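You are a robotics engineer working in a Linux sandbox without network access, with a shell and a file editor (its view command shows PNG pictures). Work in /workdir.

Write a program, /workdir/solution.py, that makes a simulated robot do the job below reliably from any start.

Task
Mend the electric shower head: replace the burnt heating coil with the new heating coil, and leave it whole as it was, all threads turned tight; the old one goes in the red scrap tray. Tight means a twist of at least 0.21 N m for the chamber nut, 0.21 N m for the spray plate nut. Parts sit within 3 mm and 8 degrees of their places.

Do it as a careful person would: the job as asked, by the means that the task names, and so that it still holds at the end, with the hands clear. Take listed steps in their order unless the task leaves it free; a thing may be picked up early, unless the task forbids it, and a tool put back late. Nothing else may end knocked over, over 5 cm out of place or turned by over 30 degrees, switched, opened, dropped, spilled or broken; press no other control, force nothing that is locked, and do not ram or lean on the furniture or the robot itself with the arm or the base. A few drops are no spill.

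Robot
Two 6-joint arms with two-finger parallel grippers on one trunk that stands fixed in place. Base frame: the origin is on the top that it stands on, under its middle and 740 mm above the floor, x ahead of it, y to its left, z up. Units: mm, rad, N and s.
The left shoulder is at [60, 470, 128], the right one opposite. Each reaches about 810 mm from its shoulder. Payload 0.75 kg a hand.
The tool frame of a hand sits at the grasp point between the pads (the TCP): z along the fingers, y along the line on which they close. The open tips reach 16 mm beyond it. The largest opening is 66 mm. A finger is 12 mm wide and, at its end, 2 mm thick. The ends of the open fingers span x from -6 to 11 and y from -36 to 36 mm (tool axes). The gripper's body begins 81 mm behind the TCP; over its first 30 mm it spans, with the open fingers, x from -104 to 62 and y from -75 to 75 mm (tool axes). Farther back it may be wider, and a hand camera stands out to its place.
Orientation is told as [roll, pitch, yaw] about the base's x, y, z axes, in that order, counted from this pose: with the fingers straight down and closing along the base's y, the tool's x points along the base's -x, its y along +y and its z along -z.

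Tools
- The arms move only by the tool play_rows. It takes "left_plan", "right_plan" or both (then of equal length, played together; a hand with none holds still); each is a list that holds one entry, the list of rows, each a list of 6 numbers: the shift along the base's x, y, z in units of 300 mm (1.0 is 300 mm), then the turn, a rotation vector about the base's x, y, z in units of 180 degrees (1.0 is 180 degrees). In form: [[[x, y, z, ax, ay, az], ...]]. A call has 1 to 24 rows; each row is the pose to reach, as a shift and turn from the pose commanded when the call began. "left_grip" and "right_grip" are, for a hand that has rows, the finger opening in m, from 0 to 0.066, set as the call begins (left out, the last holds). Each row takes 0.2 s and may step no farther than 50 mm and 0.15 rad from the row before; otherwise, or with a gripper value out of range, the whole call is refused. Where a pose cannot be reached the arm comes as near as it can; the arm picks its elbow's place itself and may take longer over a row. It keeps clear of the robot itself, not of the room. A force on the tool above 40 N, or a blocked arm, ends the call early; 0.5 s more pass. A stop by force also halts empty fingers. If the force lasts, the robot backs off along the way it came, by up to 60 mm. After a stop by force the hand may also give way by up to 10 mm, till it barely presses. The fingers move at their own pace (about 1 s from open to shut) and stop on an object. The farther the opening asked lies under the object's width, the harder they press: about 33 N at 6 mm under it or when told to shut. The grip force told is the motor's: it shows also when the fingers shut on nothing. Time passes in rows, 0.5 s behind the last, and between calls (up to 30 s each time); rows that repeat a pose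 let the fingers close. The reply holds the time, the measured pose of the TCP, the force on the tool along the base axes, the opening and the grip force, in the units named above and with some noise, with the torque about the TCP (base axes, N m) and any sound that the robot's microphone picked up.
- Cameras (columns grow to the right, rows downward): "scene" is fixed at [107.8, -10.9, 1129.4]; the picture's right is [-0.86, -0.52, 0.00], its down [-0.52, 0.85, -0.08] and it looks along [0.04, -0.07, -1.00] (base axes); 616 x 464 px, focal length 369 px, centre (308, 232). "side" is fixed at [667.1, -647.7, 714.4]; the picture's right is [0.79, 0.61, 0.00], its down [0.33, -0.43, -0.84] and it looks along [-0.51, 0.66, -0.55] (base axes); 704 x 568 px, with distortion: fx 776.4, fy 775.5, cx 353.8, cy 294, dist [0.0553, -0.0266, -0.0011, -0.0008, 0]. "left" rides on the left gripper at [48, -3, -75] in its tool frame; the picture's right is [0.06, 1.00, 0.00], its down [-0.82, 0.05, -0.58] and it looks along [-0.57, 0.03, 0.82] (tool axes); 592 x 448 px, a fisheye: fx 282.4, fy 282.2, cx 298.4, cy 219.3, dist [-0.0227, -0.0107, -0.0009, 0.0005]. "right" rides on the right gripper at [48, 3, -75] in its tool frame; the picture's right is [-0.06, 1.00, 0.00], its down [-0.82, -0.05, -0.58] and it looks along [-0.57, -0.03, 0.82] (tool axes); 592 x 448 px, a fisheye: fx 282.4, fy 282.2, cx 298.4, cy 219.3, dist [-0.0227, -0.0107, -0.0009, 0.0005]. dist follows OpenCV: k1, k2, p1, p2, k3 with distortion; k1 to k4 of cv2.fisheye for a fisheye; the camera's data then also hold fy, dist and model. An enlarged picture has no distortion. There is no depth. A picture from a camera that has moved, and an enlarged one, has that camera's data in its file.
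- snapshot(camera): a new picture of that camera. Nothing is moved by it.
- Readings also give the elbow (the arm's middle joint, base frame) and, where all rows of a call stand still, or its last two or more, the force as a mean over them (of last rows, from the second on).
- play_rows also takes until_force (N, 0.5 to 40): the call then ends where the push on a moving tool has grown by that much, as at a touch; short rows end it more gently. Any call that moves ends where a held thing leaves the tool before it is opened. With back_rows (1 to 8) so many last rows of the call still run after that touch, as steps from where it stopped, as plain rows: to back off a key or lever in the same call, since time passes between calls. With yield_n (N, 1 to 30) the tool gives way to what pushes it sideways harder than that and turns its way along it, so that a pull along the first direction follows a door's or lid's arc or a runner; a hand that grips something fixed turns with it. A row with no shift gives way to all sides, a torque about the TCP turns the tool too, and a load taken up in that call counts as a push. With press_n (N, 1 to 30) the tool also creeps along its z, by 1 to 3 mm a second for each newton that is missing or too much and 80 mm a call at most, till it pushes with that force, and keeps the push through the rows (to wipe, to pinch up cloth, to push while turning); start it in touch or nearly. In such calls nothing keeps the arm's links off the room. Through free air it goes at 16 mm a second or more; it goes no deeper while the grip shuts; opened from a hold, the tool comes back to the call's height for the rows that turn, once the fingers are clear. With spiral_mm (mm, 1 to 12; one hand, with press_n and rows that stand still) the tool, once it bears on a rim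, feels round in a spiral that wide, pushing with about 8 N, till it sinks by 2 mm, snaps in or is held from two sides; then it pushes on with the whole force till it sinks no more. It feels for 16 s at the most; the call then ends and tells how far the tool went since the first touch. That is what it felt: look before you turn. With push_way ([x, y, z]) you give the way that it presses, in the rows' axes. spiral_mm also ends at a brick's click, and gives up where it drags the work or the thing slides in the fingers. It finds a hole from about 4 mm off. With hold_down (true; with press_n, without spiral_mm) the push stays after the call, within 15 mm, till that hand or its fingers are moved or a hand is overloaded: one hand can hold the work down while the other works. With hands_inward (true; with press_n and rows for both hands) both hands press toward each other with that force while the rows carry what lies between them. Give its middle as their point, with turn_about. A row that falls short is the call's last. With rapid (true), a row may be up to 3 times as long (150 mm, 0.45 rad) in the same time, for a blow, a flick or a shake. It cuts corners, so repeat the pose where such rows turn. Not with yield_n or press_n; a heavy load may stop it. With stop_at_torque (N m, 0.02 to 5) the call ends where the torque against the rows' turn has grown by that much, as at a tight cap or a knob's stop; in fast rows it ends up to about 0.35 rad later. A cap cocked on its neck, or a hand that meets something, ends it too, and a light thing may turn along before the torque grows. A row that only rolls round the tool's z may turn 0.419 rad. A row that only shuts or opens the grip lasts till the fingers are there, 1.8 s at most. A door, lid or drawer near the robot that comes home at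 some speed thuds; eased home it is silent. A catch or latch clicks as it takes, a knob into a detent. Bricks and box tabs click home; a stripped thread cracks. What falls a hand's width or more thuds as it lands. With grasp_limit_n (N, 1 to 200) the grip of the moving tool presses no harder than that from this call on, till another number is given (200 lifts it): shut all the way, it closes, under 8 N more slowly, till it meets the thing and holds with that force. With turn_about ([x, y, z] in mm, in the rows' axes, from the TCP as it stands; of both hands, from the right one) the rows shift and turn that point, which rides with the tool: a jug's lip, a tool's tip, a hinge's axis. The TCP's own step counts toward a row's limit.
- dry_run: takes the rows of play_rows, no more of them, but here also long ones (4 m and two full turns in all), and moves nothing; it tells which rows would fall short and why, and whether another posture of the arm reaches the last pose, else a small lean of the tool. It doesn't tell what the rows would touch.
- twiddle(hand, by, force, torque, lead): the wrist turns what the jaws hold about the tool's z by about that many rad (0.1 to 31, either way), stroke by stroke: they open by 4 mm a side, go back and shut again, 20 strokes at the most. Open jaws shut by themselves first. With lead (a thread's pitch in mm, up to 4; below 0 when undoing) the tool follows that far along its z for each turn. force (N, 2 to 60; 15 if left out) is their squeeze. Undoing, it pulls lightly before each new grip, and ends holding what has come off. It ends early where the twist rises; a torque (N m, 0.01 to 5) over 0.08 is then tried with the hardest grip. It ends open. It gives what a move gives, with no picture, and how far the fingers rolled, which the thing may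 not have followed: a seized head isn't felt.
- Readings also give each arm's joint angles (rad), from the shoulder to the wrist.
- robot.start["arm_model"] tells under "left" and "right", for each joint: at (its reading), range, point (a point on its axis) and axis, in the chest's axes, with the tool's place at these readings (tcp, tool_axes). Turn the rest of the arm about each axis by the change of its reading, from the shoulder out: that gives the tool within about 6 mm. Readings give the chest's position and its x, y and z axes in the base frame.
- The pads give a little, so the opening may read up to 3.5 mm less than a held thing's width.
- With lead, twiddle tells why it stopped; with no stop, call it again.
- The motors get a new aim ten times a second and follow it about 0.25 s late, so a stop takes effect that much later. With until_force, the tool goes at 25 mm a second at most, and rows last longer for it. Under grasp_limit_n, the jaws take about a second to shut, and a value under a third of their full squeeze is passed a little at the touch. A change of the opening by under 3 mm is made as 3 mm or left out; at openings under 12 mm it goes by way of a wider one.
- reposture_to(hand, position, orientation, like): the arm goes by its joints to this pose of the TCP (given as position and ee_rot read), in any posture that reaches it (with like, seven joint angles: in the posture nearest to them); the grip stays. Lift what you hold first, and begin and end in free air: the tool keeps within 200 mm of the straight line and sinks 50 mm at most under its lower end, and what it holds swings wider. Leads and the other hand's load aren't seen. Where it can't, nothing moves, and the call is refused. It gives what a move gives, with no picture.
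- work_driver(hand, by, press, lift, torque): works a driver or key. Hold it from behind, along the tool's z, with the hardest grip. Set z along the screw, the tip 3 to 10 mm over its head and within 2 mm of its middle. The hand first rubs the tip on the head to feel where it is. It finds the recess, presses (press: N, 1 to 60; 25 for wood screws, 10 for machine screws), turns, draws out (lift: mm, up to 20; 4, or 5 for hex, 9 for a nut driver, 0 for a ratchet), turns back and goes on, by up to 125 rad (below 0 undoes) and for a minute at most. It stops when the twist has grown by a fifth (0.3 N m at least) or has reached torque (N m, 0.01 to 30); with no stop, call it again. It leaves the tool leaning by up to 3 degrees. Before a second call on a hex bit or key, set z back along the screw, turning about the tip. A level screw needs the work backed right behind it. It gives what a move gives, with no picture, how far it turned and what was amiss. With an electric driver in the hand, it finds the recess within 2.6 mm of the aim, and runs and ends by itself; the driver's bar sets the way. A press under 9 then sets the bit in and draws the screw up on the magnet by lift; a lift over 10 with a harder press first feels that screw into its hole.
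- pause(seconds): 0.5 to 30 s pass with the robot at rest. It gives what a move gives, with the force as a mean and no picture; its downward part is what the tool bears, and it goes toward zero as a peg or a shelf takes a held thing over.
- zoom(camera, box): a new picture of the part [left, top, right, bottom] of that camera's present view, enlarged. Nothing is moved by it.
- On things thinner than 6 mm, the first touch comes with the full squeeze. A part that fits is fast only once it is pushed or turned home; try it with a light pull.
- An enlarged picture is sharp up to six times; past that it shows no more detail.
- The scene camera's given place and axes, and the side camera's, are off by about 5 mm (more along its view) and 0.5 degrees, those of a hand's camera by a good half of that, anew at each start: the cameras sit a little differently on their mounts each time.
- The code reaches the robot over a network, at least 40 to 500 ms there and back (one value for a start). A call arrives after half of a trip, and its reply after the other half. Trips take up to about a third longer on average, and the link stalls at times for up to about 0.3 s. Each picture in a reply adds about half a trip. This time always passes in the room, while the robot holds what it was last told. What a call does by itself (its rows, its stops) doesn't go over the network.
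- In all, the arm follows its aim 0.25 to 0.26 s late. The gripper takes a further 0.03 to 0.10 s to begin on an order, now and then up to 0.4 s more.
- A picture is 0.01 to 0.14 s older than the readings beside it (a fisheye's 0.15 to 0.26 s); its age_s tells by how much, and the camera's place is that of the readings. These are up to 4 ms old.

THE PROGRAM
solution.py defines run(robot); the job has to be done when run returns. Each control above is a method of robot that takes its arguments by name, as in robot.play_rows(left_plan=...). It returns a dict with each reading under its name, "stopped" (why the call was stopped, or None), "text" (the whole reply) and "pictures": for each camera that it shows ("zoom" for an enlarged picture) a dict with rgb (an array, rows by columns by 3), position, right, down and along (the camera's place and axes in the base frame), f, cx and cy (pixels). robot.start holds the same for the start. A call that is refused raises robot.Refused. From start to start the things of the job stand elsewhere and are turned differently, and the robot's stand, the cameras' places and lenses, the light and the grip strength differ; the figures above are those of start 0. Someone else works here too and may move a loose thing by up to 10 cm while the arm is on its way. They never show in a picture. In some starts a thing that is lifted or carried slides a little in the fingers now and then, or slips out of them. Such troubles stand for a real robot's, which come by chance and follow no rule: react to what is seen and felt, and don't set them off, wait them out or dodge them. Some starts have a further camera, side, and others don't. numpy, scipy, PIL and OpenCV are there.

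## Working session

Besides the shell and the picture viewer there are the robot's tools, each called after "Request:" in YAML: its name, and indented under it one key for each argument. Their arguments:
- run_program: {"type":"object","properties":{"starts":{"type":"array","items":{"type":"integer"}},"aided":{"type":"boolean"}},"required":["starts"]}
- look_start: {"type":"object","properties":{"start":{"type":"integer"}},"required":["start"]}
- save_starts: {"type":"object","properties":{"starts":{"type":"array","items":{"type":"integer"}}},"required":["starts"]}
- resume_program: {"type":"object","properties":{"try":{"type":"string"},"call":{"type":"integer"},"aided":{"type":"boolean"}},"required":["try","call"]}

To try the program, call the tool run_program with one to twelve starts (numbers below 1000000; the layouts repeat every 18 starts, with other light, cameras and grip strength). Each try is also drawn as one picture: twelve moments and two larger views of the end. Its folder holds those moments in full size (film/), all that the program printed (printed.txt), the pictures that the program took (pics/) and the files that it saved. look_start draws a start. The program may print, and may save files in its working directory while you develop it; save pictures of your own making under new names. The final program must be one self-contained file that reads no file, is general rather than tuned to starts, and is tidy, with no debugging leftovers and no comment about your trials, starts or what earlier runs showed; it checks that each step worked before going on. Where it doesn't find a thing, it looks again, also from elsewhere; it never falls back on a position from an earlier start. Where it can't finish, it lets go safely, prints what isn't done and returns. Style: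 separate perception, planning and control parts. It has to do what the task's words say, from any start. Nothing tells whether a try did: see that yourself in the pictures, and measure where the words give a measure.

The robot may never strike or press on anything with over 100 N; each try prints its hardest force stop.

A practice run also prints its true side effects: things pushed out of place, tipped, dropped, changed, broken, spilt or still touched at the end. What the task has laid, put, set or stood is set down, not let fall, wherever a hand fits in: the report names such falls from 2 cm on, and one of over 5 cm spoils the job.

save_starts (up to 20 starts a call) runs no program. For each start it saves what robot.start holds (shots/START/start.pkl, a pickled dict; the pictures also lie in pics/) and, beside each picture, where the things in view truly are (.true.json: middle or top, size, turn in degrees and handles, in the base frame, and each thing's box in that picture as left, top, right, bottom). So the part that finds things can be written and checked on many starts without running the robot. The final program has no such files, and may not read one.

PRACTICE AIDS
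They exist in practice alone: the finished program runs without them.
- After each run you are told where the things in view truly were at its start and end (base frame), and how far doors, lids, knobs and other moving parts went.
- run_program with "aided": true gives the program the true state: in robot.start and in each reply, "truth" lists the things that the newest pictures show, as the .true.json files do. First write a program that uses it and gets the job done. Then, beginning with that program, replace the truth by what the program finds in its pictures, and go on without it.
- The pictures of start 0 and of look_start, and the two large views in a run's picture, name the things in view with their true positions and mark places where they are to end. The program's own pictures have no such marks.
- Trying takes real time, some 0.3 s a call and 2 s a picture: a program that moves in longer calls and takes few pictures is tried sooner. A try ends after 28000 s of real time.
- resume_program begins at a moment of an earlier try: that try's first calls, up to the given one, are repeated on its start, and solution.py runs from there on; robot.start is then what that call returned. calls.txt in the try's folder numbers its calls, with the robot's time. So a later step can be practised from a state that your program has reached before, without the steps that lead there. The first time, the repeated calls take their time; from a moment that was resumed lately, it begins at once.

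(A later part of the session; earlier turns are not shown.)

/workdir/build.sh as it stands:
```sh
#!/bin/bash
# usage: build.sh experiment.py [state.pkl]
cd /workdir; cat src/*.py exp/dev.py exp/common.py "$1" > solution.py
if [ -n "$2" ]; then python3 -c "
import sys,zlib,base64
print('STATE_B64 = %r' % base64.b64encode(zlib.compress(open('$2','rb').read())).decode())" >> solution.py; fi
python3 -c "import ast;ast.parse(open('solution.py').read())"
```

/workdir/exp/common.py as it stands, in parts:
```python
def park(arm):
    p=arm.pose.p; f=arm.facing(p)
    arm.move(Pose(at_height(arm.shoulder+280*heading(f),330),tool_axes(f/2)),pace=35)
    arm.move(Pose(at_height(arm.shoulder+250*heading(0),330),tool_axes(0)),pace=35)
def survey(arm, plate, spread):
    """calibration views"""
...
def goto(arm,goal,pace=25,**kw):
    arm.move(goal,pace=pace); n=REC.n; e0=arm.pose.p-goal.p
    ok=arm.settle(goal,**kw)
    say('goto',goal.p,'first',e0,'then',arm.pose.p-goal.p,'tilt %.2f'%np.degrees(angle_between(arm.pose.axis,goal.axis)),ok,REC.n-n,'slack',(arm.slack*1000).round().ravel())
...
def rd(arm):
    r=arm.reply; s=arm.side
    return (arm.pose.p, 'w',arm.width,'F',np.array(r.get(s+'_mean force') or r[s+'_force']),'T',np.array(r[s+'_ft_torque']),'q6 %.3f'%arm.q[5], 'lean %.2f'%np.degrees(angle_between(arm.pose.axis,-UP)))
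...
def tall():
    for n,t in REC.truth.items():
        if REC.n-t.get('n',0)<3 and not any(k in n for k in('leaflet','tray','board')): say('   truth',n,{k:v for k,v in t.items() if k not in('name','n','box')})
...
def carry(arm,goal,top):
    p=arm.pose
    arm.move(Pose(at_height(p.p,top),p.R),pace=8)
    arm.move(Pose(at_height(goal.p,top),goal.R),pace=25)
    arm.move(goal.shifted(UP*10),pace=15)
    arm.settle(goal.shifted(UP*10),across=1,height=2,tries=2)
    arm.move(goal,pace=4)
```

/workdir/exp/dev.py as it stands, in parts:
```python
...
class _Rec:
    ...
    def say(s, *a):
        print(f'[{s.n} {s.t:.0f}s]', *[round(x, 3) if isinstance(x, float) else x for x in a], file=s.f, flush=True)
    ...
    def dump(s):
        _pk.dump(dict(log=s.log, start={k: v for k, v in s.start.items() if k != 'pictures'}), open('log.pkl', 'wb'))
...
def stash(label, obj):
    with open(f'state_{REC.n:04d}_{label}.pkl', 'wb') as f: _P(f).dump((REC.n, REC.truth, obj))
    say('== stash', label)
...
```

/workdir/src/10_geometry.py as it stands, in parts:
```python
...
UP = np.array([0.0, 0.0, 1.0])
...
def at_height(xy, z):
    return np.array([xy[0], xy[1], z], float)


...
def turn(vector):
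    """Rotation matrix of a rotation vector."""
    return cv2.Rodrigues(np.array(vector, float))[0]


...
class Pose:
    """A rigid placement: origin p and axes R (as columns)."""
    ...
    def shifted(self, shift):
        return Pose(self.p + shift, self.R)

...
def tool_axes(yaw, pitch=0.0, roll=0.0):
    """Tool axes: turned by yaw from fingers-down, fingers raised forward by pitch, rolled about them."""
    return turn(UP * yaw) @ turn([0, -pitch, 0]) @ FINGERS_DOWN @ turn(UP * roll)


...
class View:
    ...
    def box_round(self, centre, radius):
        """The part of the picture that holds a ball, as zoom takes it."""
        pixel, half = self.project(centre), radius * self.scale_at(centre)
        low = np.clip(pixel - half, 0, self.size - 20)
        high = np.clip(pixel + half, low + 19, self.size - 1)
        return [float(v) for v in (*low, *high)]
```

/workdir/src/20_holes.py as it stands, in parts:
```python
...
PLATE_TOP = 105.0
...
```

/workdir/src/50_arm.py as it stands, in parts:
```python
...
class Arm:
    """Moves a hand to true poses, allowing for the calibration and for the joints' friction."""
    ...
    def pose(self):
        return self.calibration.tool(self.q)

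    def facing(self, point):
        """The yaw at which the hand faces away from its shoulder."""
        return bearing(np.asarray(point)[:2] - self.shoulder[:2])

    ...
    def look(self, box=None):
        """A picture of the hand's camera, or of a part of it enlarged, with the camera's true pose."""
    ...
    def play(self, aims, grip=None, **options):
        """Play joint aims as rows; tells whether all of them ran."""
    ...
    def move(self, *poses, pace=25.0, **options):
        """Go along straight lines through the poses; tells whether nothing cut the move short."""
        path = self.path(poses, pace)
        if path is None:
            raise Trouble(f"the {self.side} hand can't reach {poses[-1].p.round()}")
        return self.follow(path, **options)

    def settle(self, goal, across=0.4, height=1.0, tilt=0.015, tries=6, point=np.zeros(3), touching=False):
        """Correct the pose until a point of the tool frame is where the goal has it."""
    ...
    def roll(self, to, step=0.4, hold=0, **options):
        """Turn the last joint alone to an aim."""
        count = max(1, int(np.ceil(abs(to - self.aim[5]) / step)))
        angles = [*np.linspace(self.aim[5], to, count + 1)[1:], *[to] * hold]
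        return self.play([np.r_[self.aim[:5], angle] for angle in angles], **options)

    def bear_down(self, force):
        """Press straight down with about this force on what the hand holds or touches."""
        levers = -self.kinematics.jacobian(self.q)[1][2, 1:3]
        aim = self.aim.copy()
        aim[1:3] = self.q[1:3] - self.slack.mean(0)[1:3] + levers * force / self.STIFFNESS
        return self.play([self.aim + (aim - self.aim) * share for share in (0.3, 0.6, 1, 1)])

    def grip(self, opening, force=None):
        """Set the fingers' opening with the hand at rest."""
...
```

```bash
cd /workdir; cat > exp/e11.py <<'E'

JL=[]
_play=Arm.play
def _lp(self,aims,grip=None,**o):
    q0,a0=self.q.copy(),self.aim.copy(); r=_play(self,aims,grip,**o); JL.append((self.side,q0,a0,np.array(aims),self.q.copy(),self.width)); return r
Arm.play=_lp
def stud():
    T=REC.truth['burnt heating coil'] if 'burnt heating coil' in REC.truth and REC.n-REC.truth['burnt heating coil']['n']<3 else None
    for n in ('spray plate','spreader bowl','heating chamber','burnt heating coil'):
        T=REC.truth.get(n)
        if T and REC.n-T.get('n',0)<3 and T['centre'][2]>40 and T['foot_top_z'][0]>15: return at_height(T['centre'],0)
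def unscrew(L,c,z,n):
    f=L.facing(c)
    goto(L,Pose(at_height(c,165),tool_axes(f-2.8)),tries=1); goto(L,Pose(at_height(c,z),tool_axes(f-2.8)),pace=8,tries=5)
    for k in range(n):
        L.grip(0,200); z0=L.pose.p
        L.bear_down(8); L.roll(2.8); say('stroke',z0,*rd(L))
        L.bear_down(0); L.grip(44)
        if k==n-1: break
        L.roll(-2.8)
        L.settle(Pose(at_height(c,z+0.89*(k+1)),tool_axes(f-2.8)),across=1,height=1.5,tries=3)
    L.roll(0)
def takeoff(L,c,z,top,spot,zdown,force,go=True):
    f=L.facing(c)
    if go:
        L.move(Pose(at_height(L.pose.p,max(170,L.pose.p[2])),L.pose.R)); goto(L,Pose(at_height(c,170),tool_axes(f)),tries=0); L.look(); c=stud()
        goto(L,Pose(at_height(c,160),tool_axes(f)),tries=1); goto(L,Pose(at_height(c,z),tool_axes(f)),pace=8,tries=4)
    L.grip(0,force); say('hold',*rd(L)); L.look()
    p=L.pose; L.move(p.shifted(UP*15),pace=4); L.move(Pose(at_height(p.p,top),p.R),pace=8); v=L.look(); L.look(v.box_round(L.pose.p-UP*10,35)); tall()
    spot=np.array([*spot,0.]); carry(L,Pose(spot+UP*zdown,tool_axes(L.facing(spot))),top)
    L.grip(66); L.move(L.pose.shifted(UP*60),pace=10); L.play([L.aim]); v=L.look(); L.look(v.box_round(spot+UP*10,60)); tall()
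def experiment(robot):
  try:
    L=Arm(robot,'left'); Rr=Arm(robot,'right'); park(Rr); park(L)
    robot.snapshot(camera='scene')
    T=robot.truth['spray plate']
    plate=Pose(at_height(T['centre'],PLATE_TOP),turn(UP*np.radians(T['yaw'])))
    plate=survey(L,plate,0.3); L.move(Pose(at_height(L.pose.p,260),L.pose.R)); park(L)
    survey(Rr,plate,0.3); Rr.move(Pose(at_height(Rr.pose.p,240),Rr.pose.R)); park(Rr)
    c=at_height(plate.p,0)
    if c[0]>200: spots=[(200,370),(125,165),(245,420),(250,150),(170,500)]
    elif c[1]>120: spots=[(170,170),(270,200),(150,290),(230,100),(260,320)]
    else: spots=[(140,150),(250,200),(130,260),(215,105),(240,320)]
    L.move(Pose(at_height(c,230),tool_axes(L.facing(c))))
    unscrew(L,c,135.5,8); takeoff(L,c,0,175,spots[0],18,15,False)
    takeoff(L,c,123.5,180,spots[1],33,20)
    takeoff(L,c,107.5,205,spots[2],61,20)
    L.move(Pose(at_height(L.pose.p,180),L.pose.R)); L.move(Pose(at_height(c,180),tool_axes(L.facing(c)))); L.look(); c=stud()
    unscrew(L,c,91,7); takeoff(L,c,0,170,spots[3],18,15,False)
    takeoff(L,c,74,200,spots[4],52,15)
    L.move(Pose(at_height(L.pose.p,180),L.pose.R)); L.move(Pose(at_height(c,180),tool_axes(L.facing(c)))); L.look(); c=stud(); tall()
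    stash('coil',(L,Rr,c))
  finally:
    _pk.dump(JL,open('joints.pkl','wb'))
E
./build.sh exp/e11.py
```

```text
(no output)
```

Request:
run_program:
  starts: [0,2,3]
  aided: true

```text
start 0: the program ran to its end; ended at 485 s after 322 calls; force stops 0; side effects: shower cup on the floor; picture: runs/018_start0/film.png
truly, at the start (base frame, mm): shower head body middle [205.0, 53.0, 64.0], turned 88.0 degrees; spreader bowl middle [228.0, 52.0, 74.0], turned 88.0 degrees; spray plate middle [228.0, 52.0, 103.0], turned 88.0 degrees; new heating coil middle [232.0, 243.0, 29.0], turned 145.0 degrees; spray plate nut middle [228.0, 52.0, 123.0], turned 88.0 degrees; scrap tray top [21.0, 266.0, 4.0], turned 100.0 degrees; spare coil board middle [210.0, 250.0, 5.0], turned 123.0 degrees; red scrap tray middle [21.0, 266.0, 13.0], turned 100.0 degrees
truly, at the end (base frame, mm): shower head body middle [204.0, 40.0, 64.0], turned 107.0 degrees; heating chamber middle [1126.0, 1223.0, -716.0], turned 160.0 degrees; spreader bowl middle [247.0, 420.0, 28.0], turned 143.0 degrees; spray plate middle [127.0, 166.0, 13.0], turned 81.0 degrees; new heating coil middle [232.0, 243.0, 29.0], turned 145.0 degrees; chamber nut middle [250.0, 152.0, 6.0], turned 180.0 degrees; spray plate nut middle [194.0, 362.0, 7.0], turned 168.0 degrees; burnt heating coil middle [226.0, 46.0, 45.0], turned 107.0 degrees; scrap tray top [21.0, 266.0, 4.0], turned 100.0 degrees; spare coil board middle [210.0, 250.0, 5.0], turned 123.0 degrees; red scrap tray middle [21.0, 266.0, 13.0], turned 100.0 degrees; shower head leaflet middle [-201.0, 55.0, 133.0], turned 83.0 degrees

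start 2: the program ran to its end; ended at 496 s after 334 calls; force stops 3, the hardest at 55 N; side effects: none; picture: runs/018_start2/film.png
truly, at the start (base frame, mm): shower head body middle [157.0, 13.0, 64.0], turned -75.0 degrees; spreader bowl middle [135.0, 7.0, 74.0], turned -75.0 degrees; spray plate middle [135.0, 7.0, 103.0], turned -75.0 degrees; new heating coil middle [30.0, -317.0, 17.0], turned 170.0 degrees; spray plate nut middle [135.0, 7.0, 123.0], turned -75.0 degrees; scrap tray top [234.0, -273.0, 4.0], turned -101.0 degrees; red scrap tray middle [234.0, -273.0, 13.0], turned -101.0 degrees; shower head leaflet middle [442.0, -99.0, 133.0], turned -91.0 degrees; spare coil board middle [71.0, -230.0, 5.0], turned -108.0 degrees
truly, at the end (base frame, mm): shower head body middle [212.0, 325.0, 78.0], turned 123.0 degrees; heating chamber middle [227.0, 336.0, 56.0], turned 122.0 degrees; spreader bowl middle [125.0, 255.0, 28.0], turned -24.0 degrees; spray plate middle [261.0, 212.0, 13.0], turned -13.0 degrees; new heating coil middle [30.0, -317.0, 17.0], turned 170.0 degrees; chamber nut middle [235.0, 339.0, 91.0], turned 31.0 degrees; spray plate nut middle [141.0, 150.0, 7.0], turned -27.0 degrees; scrap tray top [234.0, -273.0, 4.0], turned -101.0 degrees; spare coil board middle [71.0, -230.0, 5.0], turned -108.0 degrees; shower head leaflet middle [442.0, -99.0, 133.0], turned -91.0 degrees; red scrap tray middle [234.0, -273.0, 13.0], turned -101.0 degrees

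start 3: the program ran to its end; ended at 512 s after 327 calls; force stops 3, the hardest at 46 N; side effects: none; picture: runs/018_start3/film.png
truly, at the start (base frame, mm): shower head body middle [66.0, 145.0, 64.0], turned -103.0 degrees; spreader bowl middle [44.0, 150.0, 74.0], turned -103.0 degrees; spray plate middle [44.0, 150.0, 103.0], turned -103.0 degrees; new heating coil middle [74.0, -270.0, 29.0], turned -75.0 degrees; spray plate nut middle [44.0, 150.0, 123.0], turned -103.0 degrees; scrap tray top [235.0, -245.0, 4.0], turned -95.0 degrees; red scrap tray middle [235.0, -245.0, 13.0], turned -95.0 degrees; shower head leaflet middle [452.0, 7.0, 133.0], turned -79.0 degrees
truly, at the end (base frame, mm): shower head body middle [234.0, 339.0, 64.0], turned 70.0 degrees; heating chamber middle [256.0, 331.0, 47.0], turned 70.0 degrees; spreader bowl middle [147.0, 289.0, 28.0], turned -69.0 degrees; spray plate middle [269.0, 198.0, 13.0], turned -55.0 degrees; new heating coil middle [74.0, -270.0, 29.0], turned -75.0 degrees; chamber nut middle [256.0, 331.0, 78.0], turned 71.0 degrees; spray plate nut middle [179.0, 165.0, 7.0], turned -25.0 degrees; scrap tray top [235.0, -245.0, 4.0], turned -95.0 degrees; red scrap tray middle [235.0, -245.0, 13.0], turned -95.0 degrees; spare coil board middle [63.0, -224.0, 5.0], turned -112.0 degrees
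```

```bash
cd /workdir; for s in 2 3 0; do echo == $s; grep -v truth runs/018_start$s/trace.txt | cut -c1-175 | sed -n '15,200p' | grep -v goto; done
```

```text
== 2
[75 103s] stroke [135.56   7.37 136.75] [135.19   6.88 137.41] w 28.8 F [-0.1  0.6  9.4] T [-0.11  0.07 -0.04] q6 2.791 lean 0.65
[84 119s] stroke [135.68   6.48 137.34] [135.17   6.66 138.06] w 28.8 F [ 0.8 -1.2 10. ] T [ 0.14  0.14 -0.03] q6 2.785 lean 0.20
[91 132s] stroke [135.36   7.47 137.94] [135.46   7.77 138.74] w 28.7 F [ 1.2 -7.8 11.9] T [ 0.27  0.13 -0.02] q6 2.791 lean 0.41
[101 148s] stroke [137.52   3.98 138.51] [131.91   1.65 139.86] w 27.7 F [-1.2 -4.2  9.7] T [0.19 0.2  0.02] q6 2.790 lean 1.42
[109 162s] stroke [130.88   6.83 136.92] [140.81  11.77 138.15] w 27.6 F [ 2.   2.3 13.9] T [-0.06 -0.14 -0.02] q6 2.787 lean 0.90
[118 178s] stroke [138.67   8.75 139.76] [137.86   9.84 139.56] w 27.6 F [1.9 0.9 7.8] T [ 0.    0.27 -0.03] q6 2.793 lean 0.87
[128 194s] stroke [139.13   7.8  136.75] [133.61   6.26 137.32] w 27.9 F [ 1.3 -4.5 10.9] T [ 0.12  0.08 -0.01] q6 2.790 lean 0.60
[138 211s] stroke [135.23   7.33 140.93] [134.23   7.31 141.06] w 27.9 F [ 0.4 -4.1 10.6] T [0.11 0.04 0.02] q6 2.791 lean 0.55
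[143 218s] hold [135.5    8.01 141.07] w 29.3 F [0.61 0.31 0.2 ] T [-0.05  0.09  0.02] q6 -0.002 lean 0.60
[171 252s] hold [133.6   12.69 121.04] w 37.7 F [ 0.34 -3.28  4.14] T [ 0.03 -0.3   0.01] q6 0.034 lean 0.55
[199 289s] hold [134.24   9.25 107.76] w 26.7 F [ 0.88 -6.25  0.14] T [-0.1   0.07  0.01] q6 0.033 lean 0.32
[229 336s] stroke [135.87   5.92  89.38] [130.81   1.79  89.92] w 30.5 F [ 0.1 -5.   7.5] T [ 0.17 -0.1  -0.05] q6 2.785 lean 1.06
[239 353s] stroke [135.04   8.03  93.35] [134.46   7.51  93.55] w 30.9 F [-1.1  0.7 10.7] T [ 0.17  0.1  -0.01] q6 2.787 lean 0.51
[247 366s] stroke [135.03   7.58  94.08] [134.72   7.77  94.5 ] w 30.8 F [ 0.2 -7.3 10.7] T [ 0.03  0.07 -0.01] q6 2.789 lean 0.37
[254 379s] stroke [135.99   9.09  94.79] [134.62   8.28  95.28] w 29.8 F [0.1 2.1 6.6] T [-0.06 -0.07 -0.05] q6 2.787 lean 0.43
[264 396s] stroke [137.86   6.24  93.73] [130.96   3.69  93.42] w 29.5 F [-0.4 -1.8  7.7] T [ 0.3   0.06 -0.06] q6 2.789 lean 0.85
[273 411s] stroke [136.2    8.32  96.66] [135.51   8.1   97.46] w 30.9 F [-2.1  8.  11.5] T [ 0.02  0.1  -0.04] q6 2.790 lean 0.35
[283 428s] stroke [136.78   8.4   96.68] [136.22   7.28  96.97] w 29.7 F [-0.4  1.9  8.3] T [ 0.05 -0.03  0.  ] q6 2.789 lean 0.49
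[288 435s] hold [136.22   6.57  97.87] w 31.4 F [ 0.36 -4.45 -0.14] T [ 0.29 -0.05  0.02] q6 -0.002 lean 0.75
[296 445s]   <play_rows> stopped in row 9 (left hand): the force on the tool passed its limit at 55 N (the readings are from after the stop); the commanded pose is now the mea
[297 446s]   <play_rows> stopped in row 3 (left hand): the force on the tool passed its limit at 45 N (the readings are from after the stop); the commanded pose is now the mea
[298 447s]   <play_rows> stopped in row 5 (left hand): the force on the tool passed its limit at 46 N (the readings are from after the stop); the commanded pose is now the mea
[299 448s]   <play_rows>  ['stops so far: 3, the hardest at 55 N']
[300 451s]   <play_rows>  ['stops so far: 3, the hardest at 55 N']
[301 452s]   <play_rows>  ['stops so far: 3, the hardest at 55 N']
[304 453s]   <play_rows>  ['stops so far: 3, the hardest at 55 N']
[305 455s]   <play_rows>  ['stops so far: 3, the hardest at 55 N']
[307 457s]   <play_rows>  ['stops so far: 3, the hardest at 55 N']
[308 458s]   <play_rows>  ['stops so far: 3, the hardest at 55 N']
[309 461s]   <play_rows>  ['stops so far: 3, the hardest at 55 N']
[310 462s]   <play_rows>  ['stops so far: 3, the hardest at 55 N']
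[311 464s]   <play_rows>  ['stops so far: 3, the hardest at 55 N']
[312 465s]   <play_rows>  ['stops so far: 3, the hardest at 55 N']
[313 466s]   <play_rows>  ['stops so far: 3, the hardest at 55 N']
[314 468s]   <play_rows>  ['stops so far: 3, the hardest at 55 N']
[315 469s]   <play_rows>  ['stops so far: 3, the hardest at 55 N']
[315 469s] hold [216.62 102.66  78.9 ] w 47.6 F [ 0.25 -1.1   0.23] T [-0.19 -0.17 -0.08] q6 -0.214 lean 0.72
[317 471s]   <play_rows>  ['stops so far: 3, the hardest at 55 N']
[318 474s]   <play_rows>  ['stops so far: 3, the hardest at 55 N']
[321 476s]   <play_rows>  ['stops so far: 3, the hardest at 55 N']
[322 478s]   <play_rows>  ['stops so far: 3, the hardest at 55 N']
[323 482s]   <play_rows>  ['stops so far: 3, the hardest at 55 N']
[324 483s]   <play_rows>  ['stops so far: 3, the hardest at 55 N']
[325 484s]   <play_rows>  ['stops so far: 3, the hardest at 55 N']
[326 486s]   <play_rows>  ['stops so far: 3, the hardest at 55 N']
[327 488s]   <play_rows>  ['stops so far: 3, the hardest at 55 N']
[328 490s]   <play_rows>  ['stops so far: 3, the hardest at 55 N']
[329 491s]   <play_rows>  ['stops so far: 3, the hardest at 55 N']
[332 493s]   <play_rows>  ['stops so far: 3, the hardest at 55 N']
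[333 496s]   <play_rows>  ['stops so far: 3, the hardest at 55 N']
[334 496s] == stash coil
== 3
[56 71s]   <play_rows>  ["right hand out of reach, approached as far as the arm can: row 5 (row 5: the arm would meet the robot's body; short by 3.0 mm and 0.035 rad)"]
[58 72s] 54 [ 44.05 149.29 104.94] [ 44.  149.8 105. ] 0.19 [ 1.37  0.43 -0.71 -2.02 -1.35  1.28] [-0.3   1.37 -1.85] [ 0.05 -0.34  0.01] [0.59 1.31 0.9 ]
[74 106s] stroke [ 43.84 149.37 135.58] [ 43.15 149.77 135.88] w 27.8 F [ 0.  -1.2 13. ] T [ 0.1  -0.08 -0.03] q6 2.778 lean 0.82
[84 124s] stroke [ 43.69 146.76 137.55] [ 40.14 145.99 136.73] w 27.8 F [-0.8 -1.7  5.6] T [-0.36  0.03 -0.03] q6 2.787 lean 1.54
[92 138s] stroke [ 41.23 148.22 138.91] [ 40.73 148.29 138.95] w 27.4 F [-0.6 -1.5 11. ] T [-0.02  0.06 -0.05] q6 2.782 lean 0.25
[102 156s] stroke [ 42.24 147.56 141.04] [ 40.26 147.29 141.02] w 27.8 F [-1.2 -1.7 10. ] T [0.16 0.06 0.  ] q6 2.784 lean 0.88
[112 173s] stroke [ 41.91 148.97 140.85] [ 40.32 148.38 140.94] w 27.8 F [-0.1 -4.4 10.1] T [ 0.05  0.11 -0.02] q6 2.789 lean 0.34
[120 187s] stroke [ 41.98 150.11 140.82] [ 44.85 151.53 140.6 ] w 27.8 F [ 0.9 -2.4 12.6] T [-0.04  0.17 -0.03] q6 2.781 lean 0.55
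[131 205s] stroke [ 44.37 151.17 140.85] [ 44.56 151.35 140.87] w 27.8 F [-1.5 -1.8 13.7] T [ 0.01  0.13 -0.04] q6 2.779 lean 0.63
[140 221s] stroke [ 44.68 150.65 141.26] [ 44.37 151.14 141.08] w 27.8 F [-0.8 -1.7 11.5] T [0.14 0.16 0.  ] q6 2.787 lean 0.51
[145 229s] hold [ 44.69 151.01 140.8 ] w 28.9 F [-0.33 -3.41  0.06] T [0.02 0.   0.02] q6 -0.010 lean 0.38
[173 263s] hold [ 17.26 158.83 122.52] w 38.1 F [ 1.52 -4.64 -0.15] T [-0.18  0.1   0.  ] q6 0.048 lean 0.47
[201 302s] hold [ 18.34 158.86 107.66] w 27.0 F [-0.01 -2.93  0.03] T [-0.17  0.07  0.  ] q6 0.044 lean 0.62
[233 352s] stroke [ 19.18 157.7   92.1 ] [ 17.65 160.16  90.2 ] w 29.6 F [0.  0.7 8.1] T [ 0.09  0.   -0.36] q6 2.751 lean 0.64
[243 369s]   <play_rows> stopped in row 14 (left hand): the held thing left the tool; the commanded pose is now the measured one ['stopped in row 14 (left hand): the held thin
[243 369s] stroke [ 18.91 156.68  93.49] [ 16.35 156.28  92.6 ] w 0.0 F [-1.1  0.2 -0.9] T [ 0.14 -0.05 -0.07] q6 2.204 lean 0.73
[252 386s] stroke [ 17.96 157.99  93.41] [ 19.14 160.66  87.22] w 0.0 F [-0.1  1.7  1.5] T [0.   0.06 0.05] q6 2.786 lean 1.18
[259 400s] stroke [ 18.67 157.6   94.78] [ 20.04 160.54  89.51] w 0.0 F [-0.8 -0.3  2. ] T [ 0.05 -0.04 -0.01] q6 2.787 lean 0.72
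[268 417s] stroke [ 18.79 157.02  92.37] [ 20.95 161.13  85.27] w 0.0 F [ 0.2  3.9 -0.1] T [-0.17  0.08  0.  ] q6 2.798 lean 1.51
[275 431s] stroke [ 18.85 157.58  96.1 ] [ 17.11 161.86  90.52] w 0.0 F [-0.1 -1.   1.6] T [ 0.   -0.05 -0.03] q6 2.792 lean 0.92
[282 446s] stroke [ 20.04 157.7   98.06] [ 20.19 161.98  91.09] w 0.0 F [ 1.1  5.7 -1.1] T [-0.24 -0.04 -0.01] q6 2.787 lean 1.08
[286 454s] hold [ 20.18 160.08  90.85] w 0.4 F [-0.33 -3.66  0.47] T [0.2  0.04 0.01] q6 0.002 lean 0.51
[306 482s]   <play_rows>  ["left hand out of reach, approached as far as the arm can: row 10 (row 10: the arm would meet the robot's body; short by 8.0 mm and 0.0 rad)"]
[307 483s]   <play_rows>  ["left hand out of reach, approached as far as the arm can: row 1 (row 1: the arm would meet the robot's body; short by 12.0 mm and 0.0 rad)"]
[309 487s] hold [ 31.73 103.32  87.82] w 31.1 F [-0.03 -1.18  3.81] T [ 0.02 -0.05 -0.01] q6 -0.089 lean 0.21
[317 500s]   <play_rows> stopped in row 10 (left hand): the force on the tool passed its limit at 46 N (the readings are from after the stop); the commanded pose is now the me
[318 502s]   <play_rows> stopped in row 3 (left hand): the force on the tool passed its limit at 46 N (the readings are from after the stop); the commanded pose is now the mea
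[319 503s]   <play_rows> stopped in row 3 (left hand): the force on the tool passed its limit at 46 N (the readings are from after the stop); the commanded pose is now the mea
[320 504s]   <play_rows>  ['stops so far: 3, the hardest at 46 N']
[321 506s]   <play_rows>  ['stops so far: 3, the hardest at 46 N']
[322 507s]   <play_rows>  ['stops so far: 3, the hardest at 46 N']
[325 509s]   <play_rows>  ['stops so far: 3, the hardest at 46 N']
[326 512s]   <play_rows>  ['stops so far: 3, the hardest at 46 N']
[327 512s] == stash coil
== 0
[74 102s] stroke [227.2   52.86 135.36] [227.43  52.62 135.51] w 28.1 F [-1.9  4.4 10.8] T [ 0.05 -0.22 -0.05] q6 2.783 lean 0.33
[81 115s] stroke [227.98  51.73 135.74] [227.3   51.7  136.35] w 28.2 F [-1.2  3.2 10.7] T [ 0.1   0.03 -0.04] q6 2.779 lean 0.69
[88 128s] stroke [228.12  52.01 136.79] [227.62  51.71 136.77] w 28.4 F [-0.8  1.5 12.1] T [ 0.23  0.01 -0.06] q6 2.779 lean 0.50
[96 142s] stroke [228.03  52.02 137.49] [227.39  51.57 137.49] w 28.5 F [-2.8  3.8  8.6] T [-0.13  0.01 -0.06] q6 2.781 lean 0.74
[106 159s] stroke [228.01  52.15 138.05] [227.53  52.14 138.57] w 28.8 F [-1.4  2.2  9.3] T [ 0.12 -0.09 -0.05] q6 2.779 lean 0.10
[114 173s] stroke [227.94  52.85 138.8 ] [227.86  52.83 139.23] w 28.8 F [-1.  -0.1 12.8] T [ 0.24  0.2  -0.06] q6 2.783 lean 0.33
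[121 186s] stroke [228.27  53.03 139.75] [227.78  53.24 140.04] w 28.8 F [-0.9  3.4 10.3] T [ 0.06  0.05 -0.04] q6 2.787 lean 0.43
[128 199s] stroke [228.86  51.92 140.83] [227.48  51.61 140.43] w 28.4 F [-1.8  2.1  9.8] T [ 0.22  0.09 -0.06] q6 2.783 lean 0.36
[133 206s] hold [228.86  50.69 141.01] w 28.8 F [ 2.75 -5.54  2.86] T [ 0.21  0.14 -0.04] q6 -0.003 lean 0.76
[161 243s] hold [227.42  52.47 125.08] w 39.2 F [-0.89  1.28 -0.25] T [-0.05 -0.06 -0.03] q6 -0.008 lean 0.30
[189 278s] hold [228.61  50.65 109.85] w 27.3 F [-0.02 -0.66 -0.03] T [-0.07 -0.08  0.02] q6 -0.001 lean 0.25
[220 328s] stroke [228.54  52.46  89.63] [227.37  52.22  90.05] w 29.8 F [ 0.6 -0.4  8.3] T [ 0.04 -0.23 -0.06] q6 2.781 lean 0.38
[228 342s] stroke [229.67  52.29  90.2 ] [227.61  52.05  90.11] w 29.8 F [-0.5  4.   9.3] T [-0.21 -0.05 -0.02] q6 2.781 lean 0.96
[238 359s] stroke [229.5   53.29  92.68] [228.66  52.58  92.41] w 30.1 F [-0.4  1.8  8.7] T [ 0.23  0.14 -0.1 ] q6 2.779 lean 0.14
[246 373s] stroke [229.93  53.53  92.55] [228.75  52.7   92.45] w 30.2 F [-1.6  3.9  8. ] T [-0.15  0.03 -0.06] q6 2.780 lean 0.62
[255 389s] stroke [228.56  51.86  96.46] [227.89  51.74  95.7 ] w 30.5 F [ 1.7 -0.4  8.8] T [ 0.22  0.25 -0.05] q6 2.786 lean 0.31
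[263 403s] stroke [228.19  53.93  96.36] [228.01  53.92  95.9 ] w 31.0 F [-1.   1.8  8.6] T [ 0.02  0.12 -0.01] q6 2.780 lean 1.14
[273 419s] stroke [230.31  52.75  97.  ] [226.23  47.33  97.11] w 29.8 F [-1.4 -1.8  6. ] T [-0.13 -0.22 -0.04] q6 2.782 lean 1.24
[278 426s] hold [229.62  48.64  97.86] w 31.4 F [ 2.46 -5.99  1.48] T [0.21 0.18 0.  ] q6 -0.007 lean 1.22
[304 459s] hold [226.34  45.8   75.43] w 48.3 F [ 2.57 -6.27  0.12] T [ 0.21  0.08 -0.03] q6 0.011 lean 0.20
[312 474s]   <play_rows>  ["left hand out of reach, approached as far as the arm can: row 8 (row 8: the arm would meet the robot's body; short by 14.0 mm and 0.0 rad)"]
[313 474s]   <play_rows>  ["left hand out of reach, approached as far as the arm can: row 1 (row 1: the arm would meet the robot's body; short by 27.0 mm and 0.035 rad)"]
[314 475s]   <play_rows>  ["left hand out of reach, approached as far as the arm can: row 1 (row 1: the arm would meet the robot's body; short by 11.0 mm and 0.017 rad)"]
[316 479s]   <play_rows>  ['heard: thud, thud']
[322 485s] == stash coil
```

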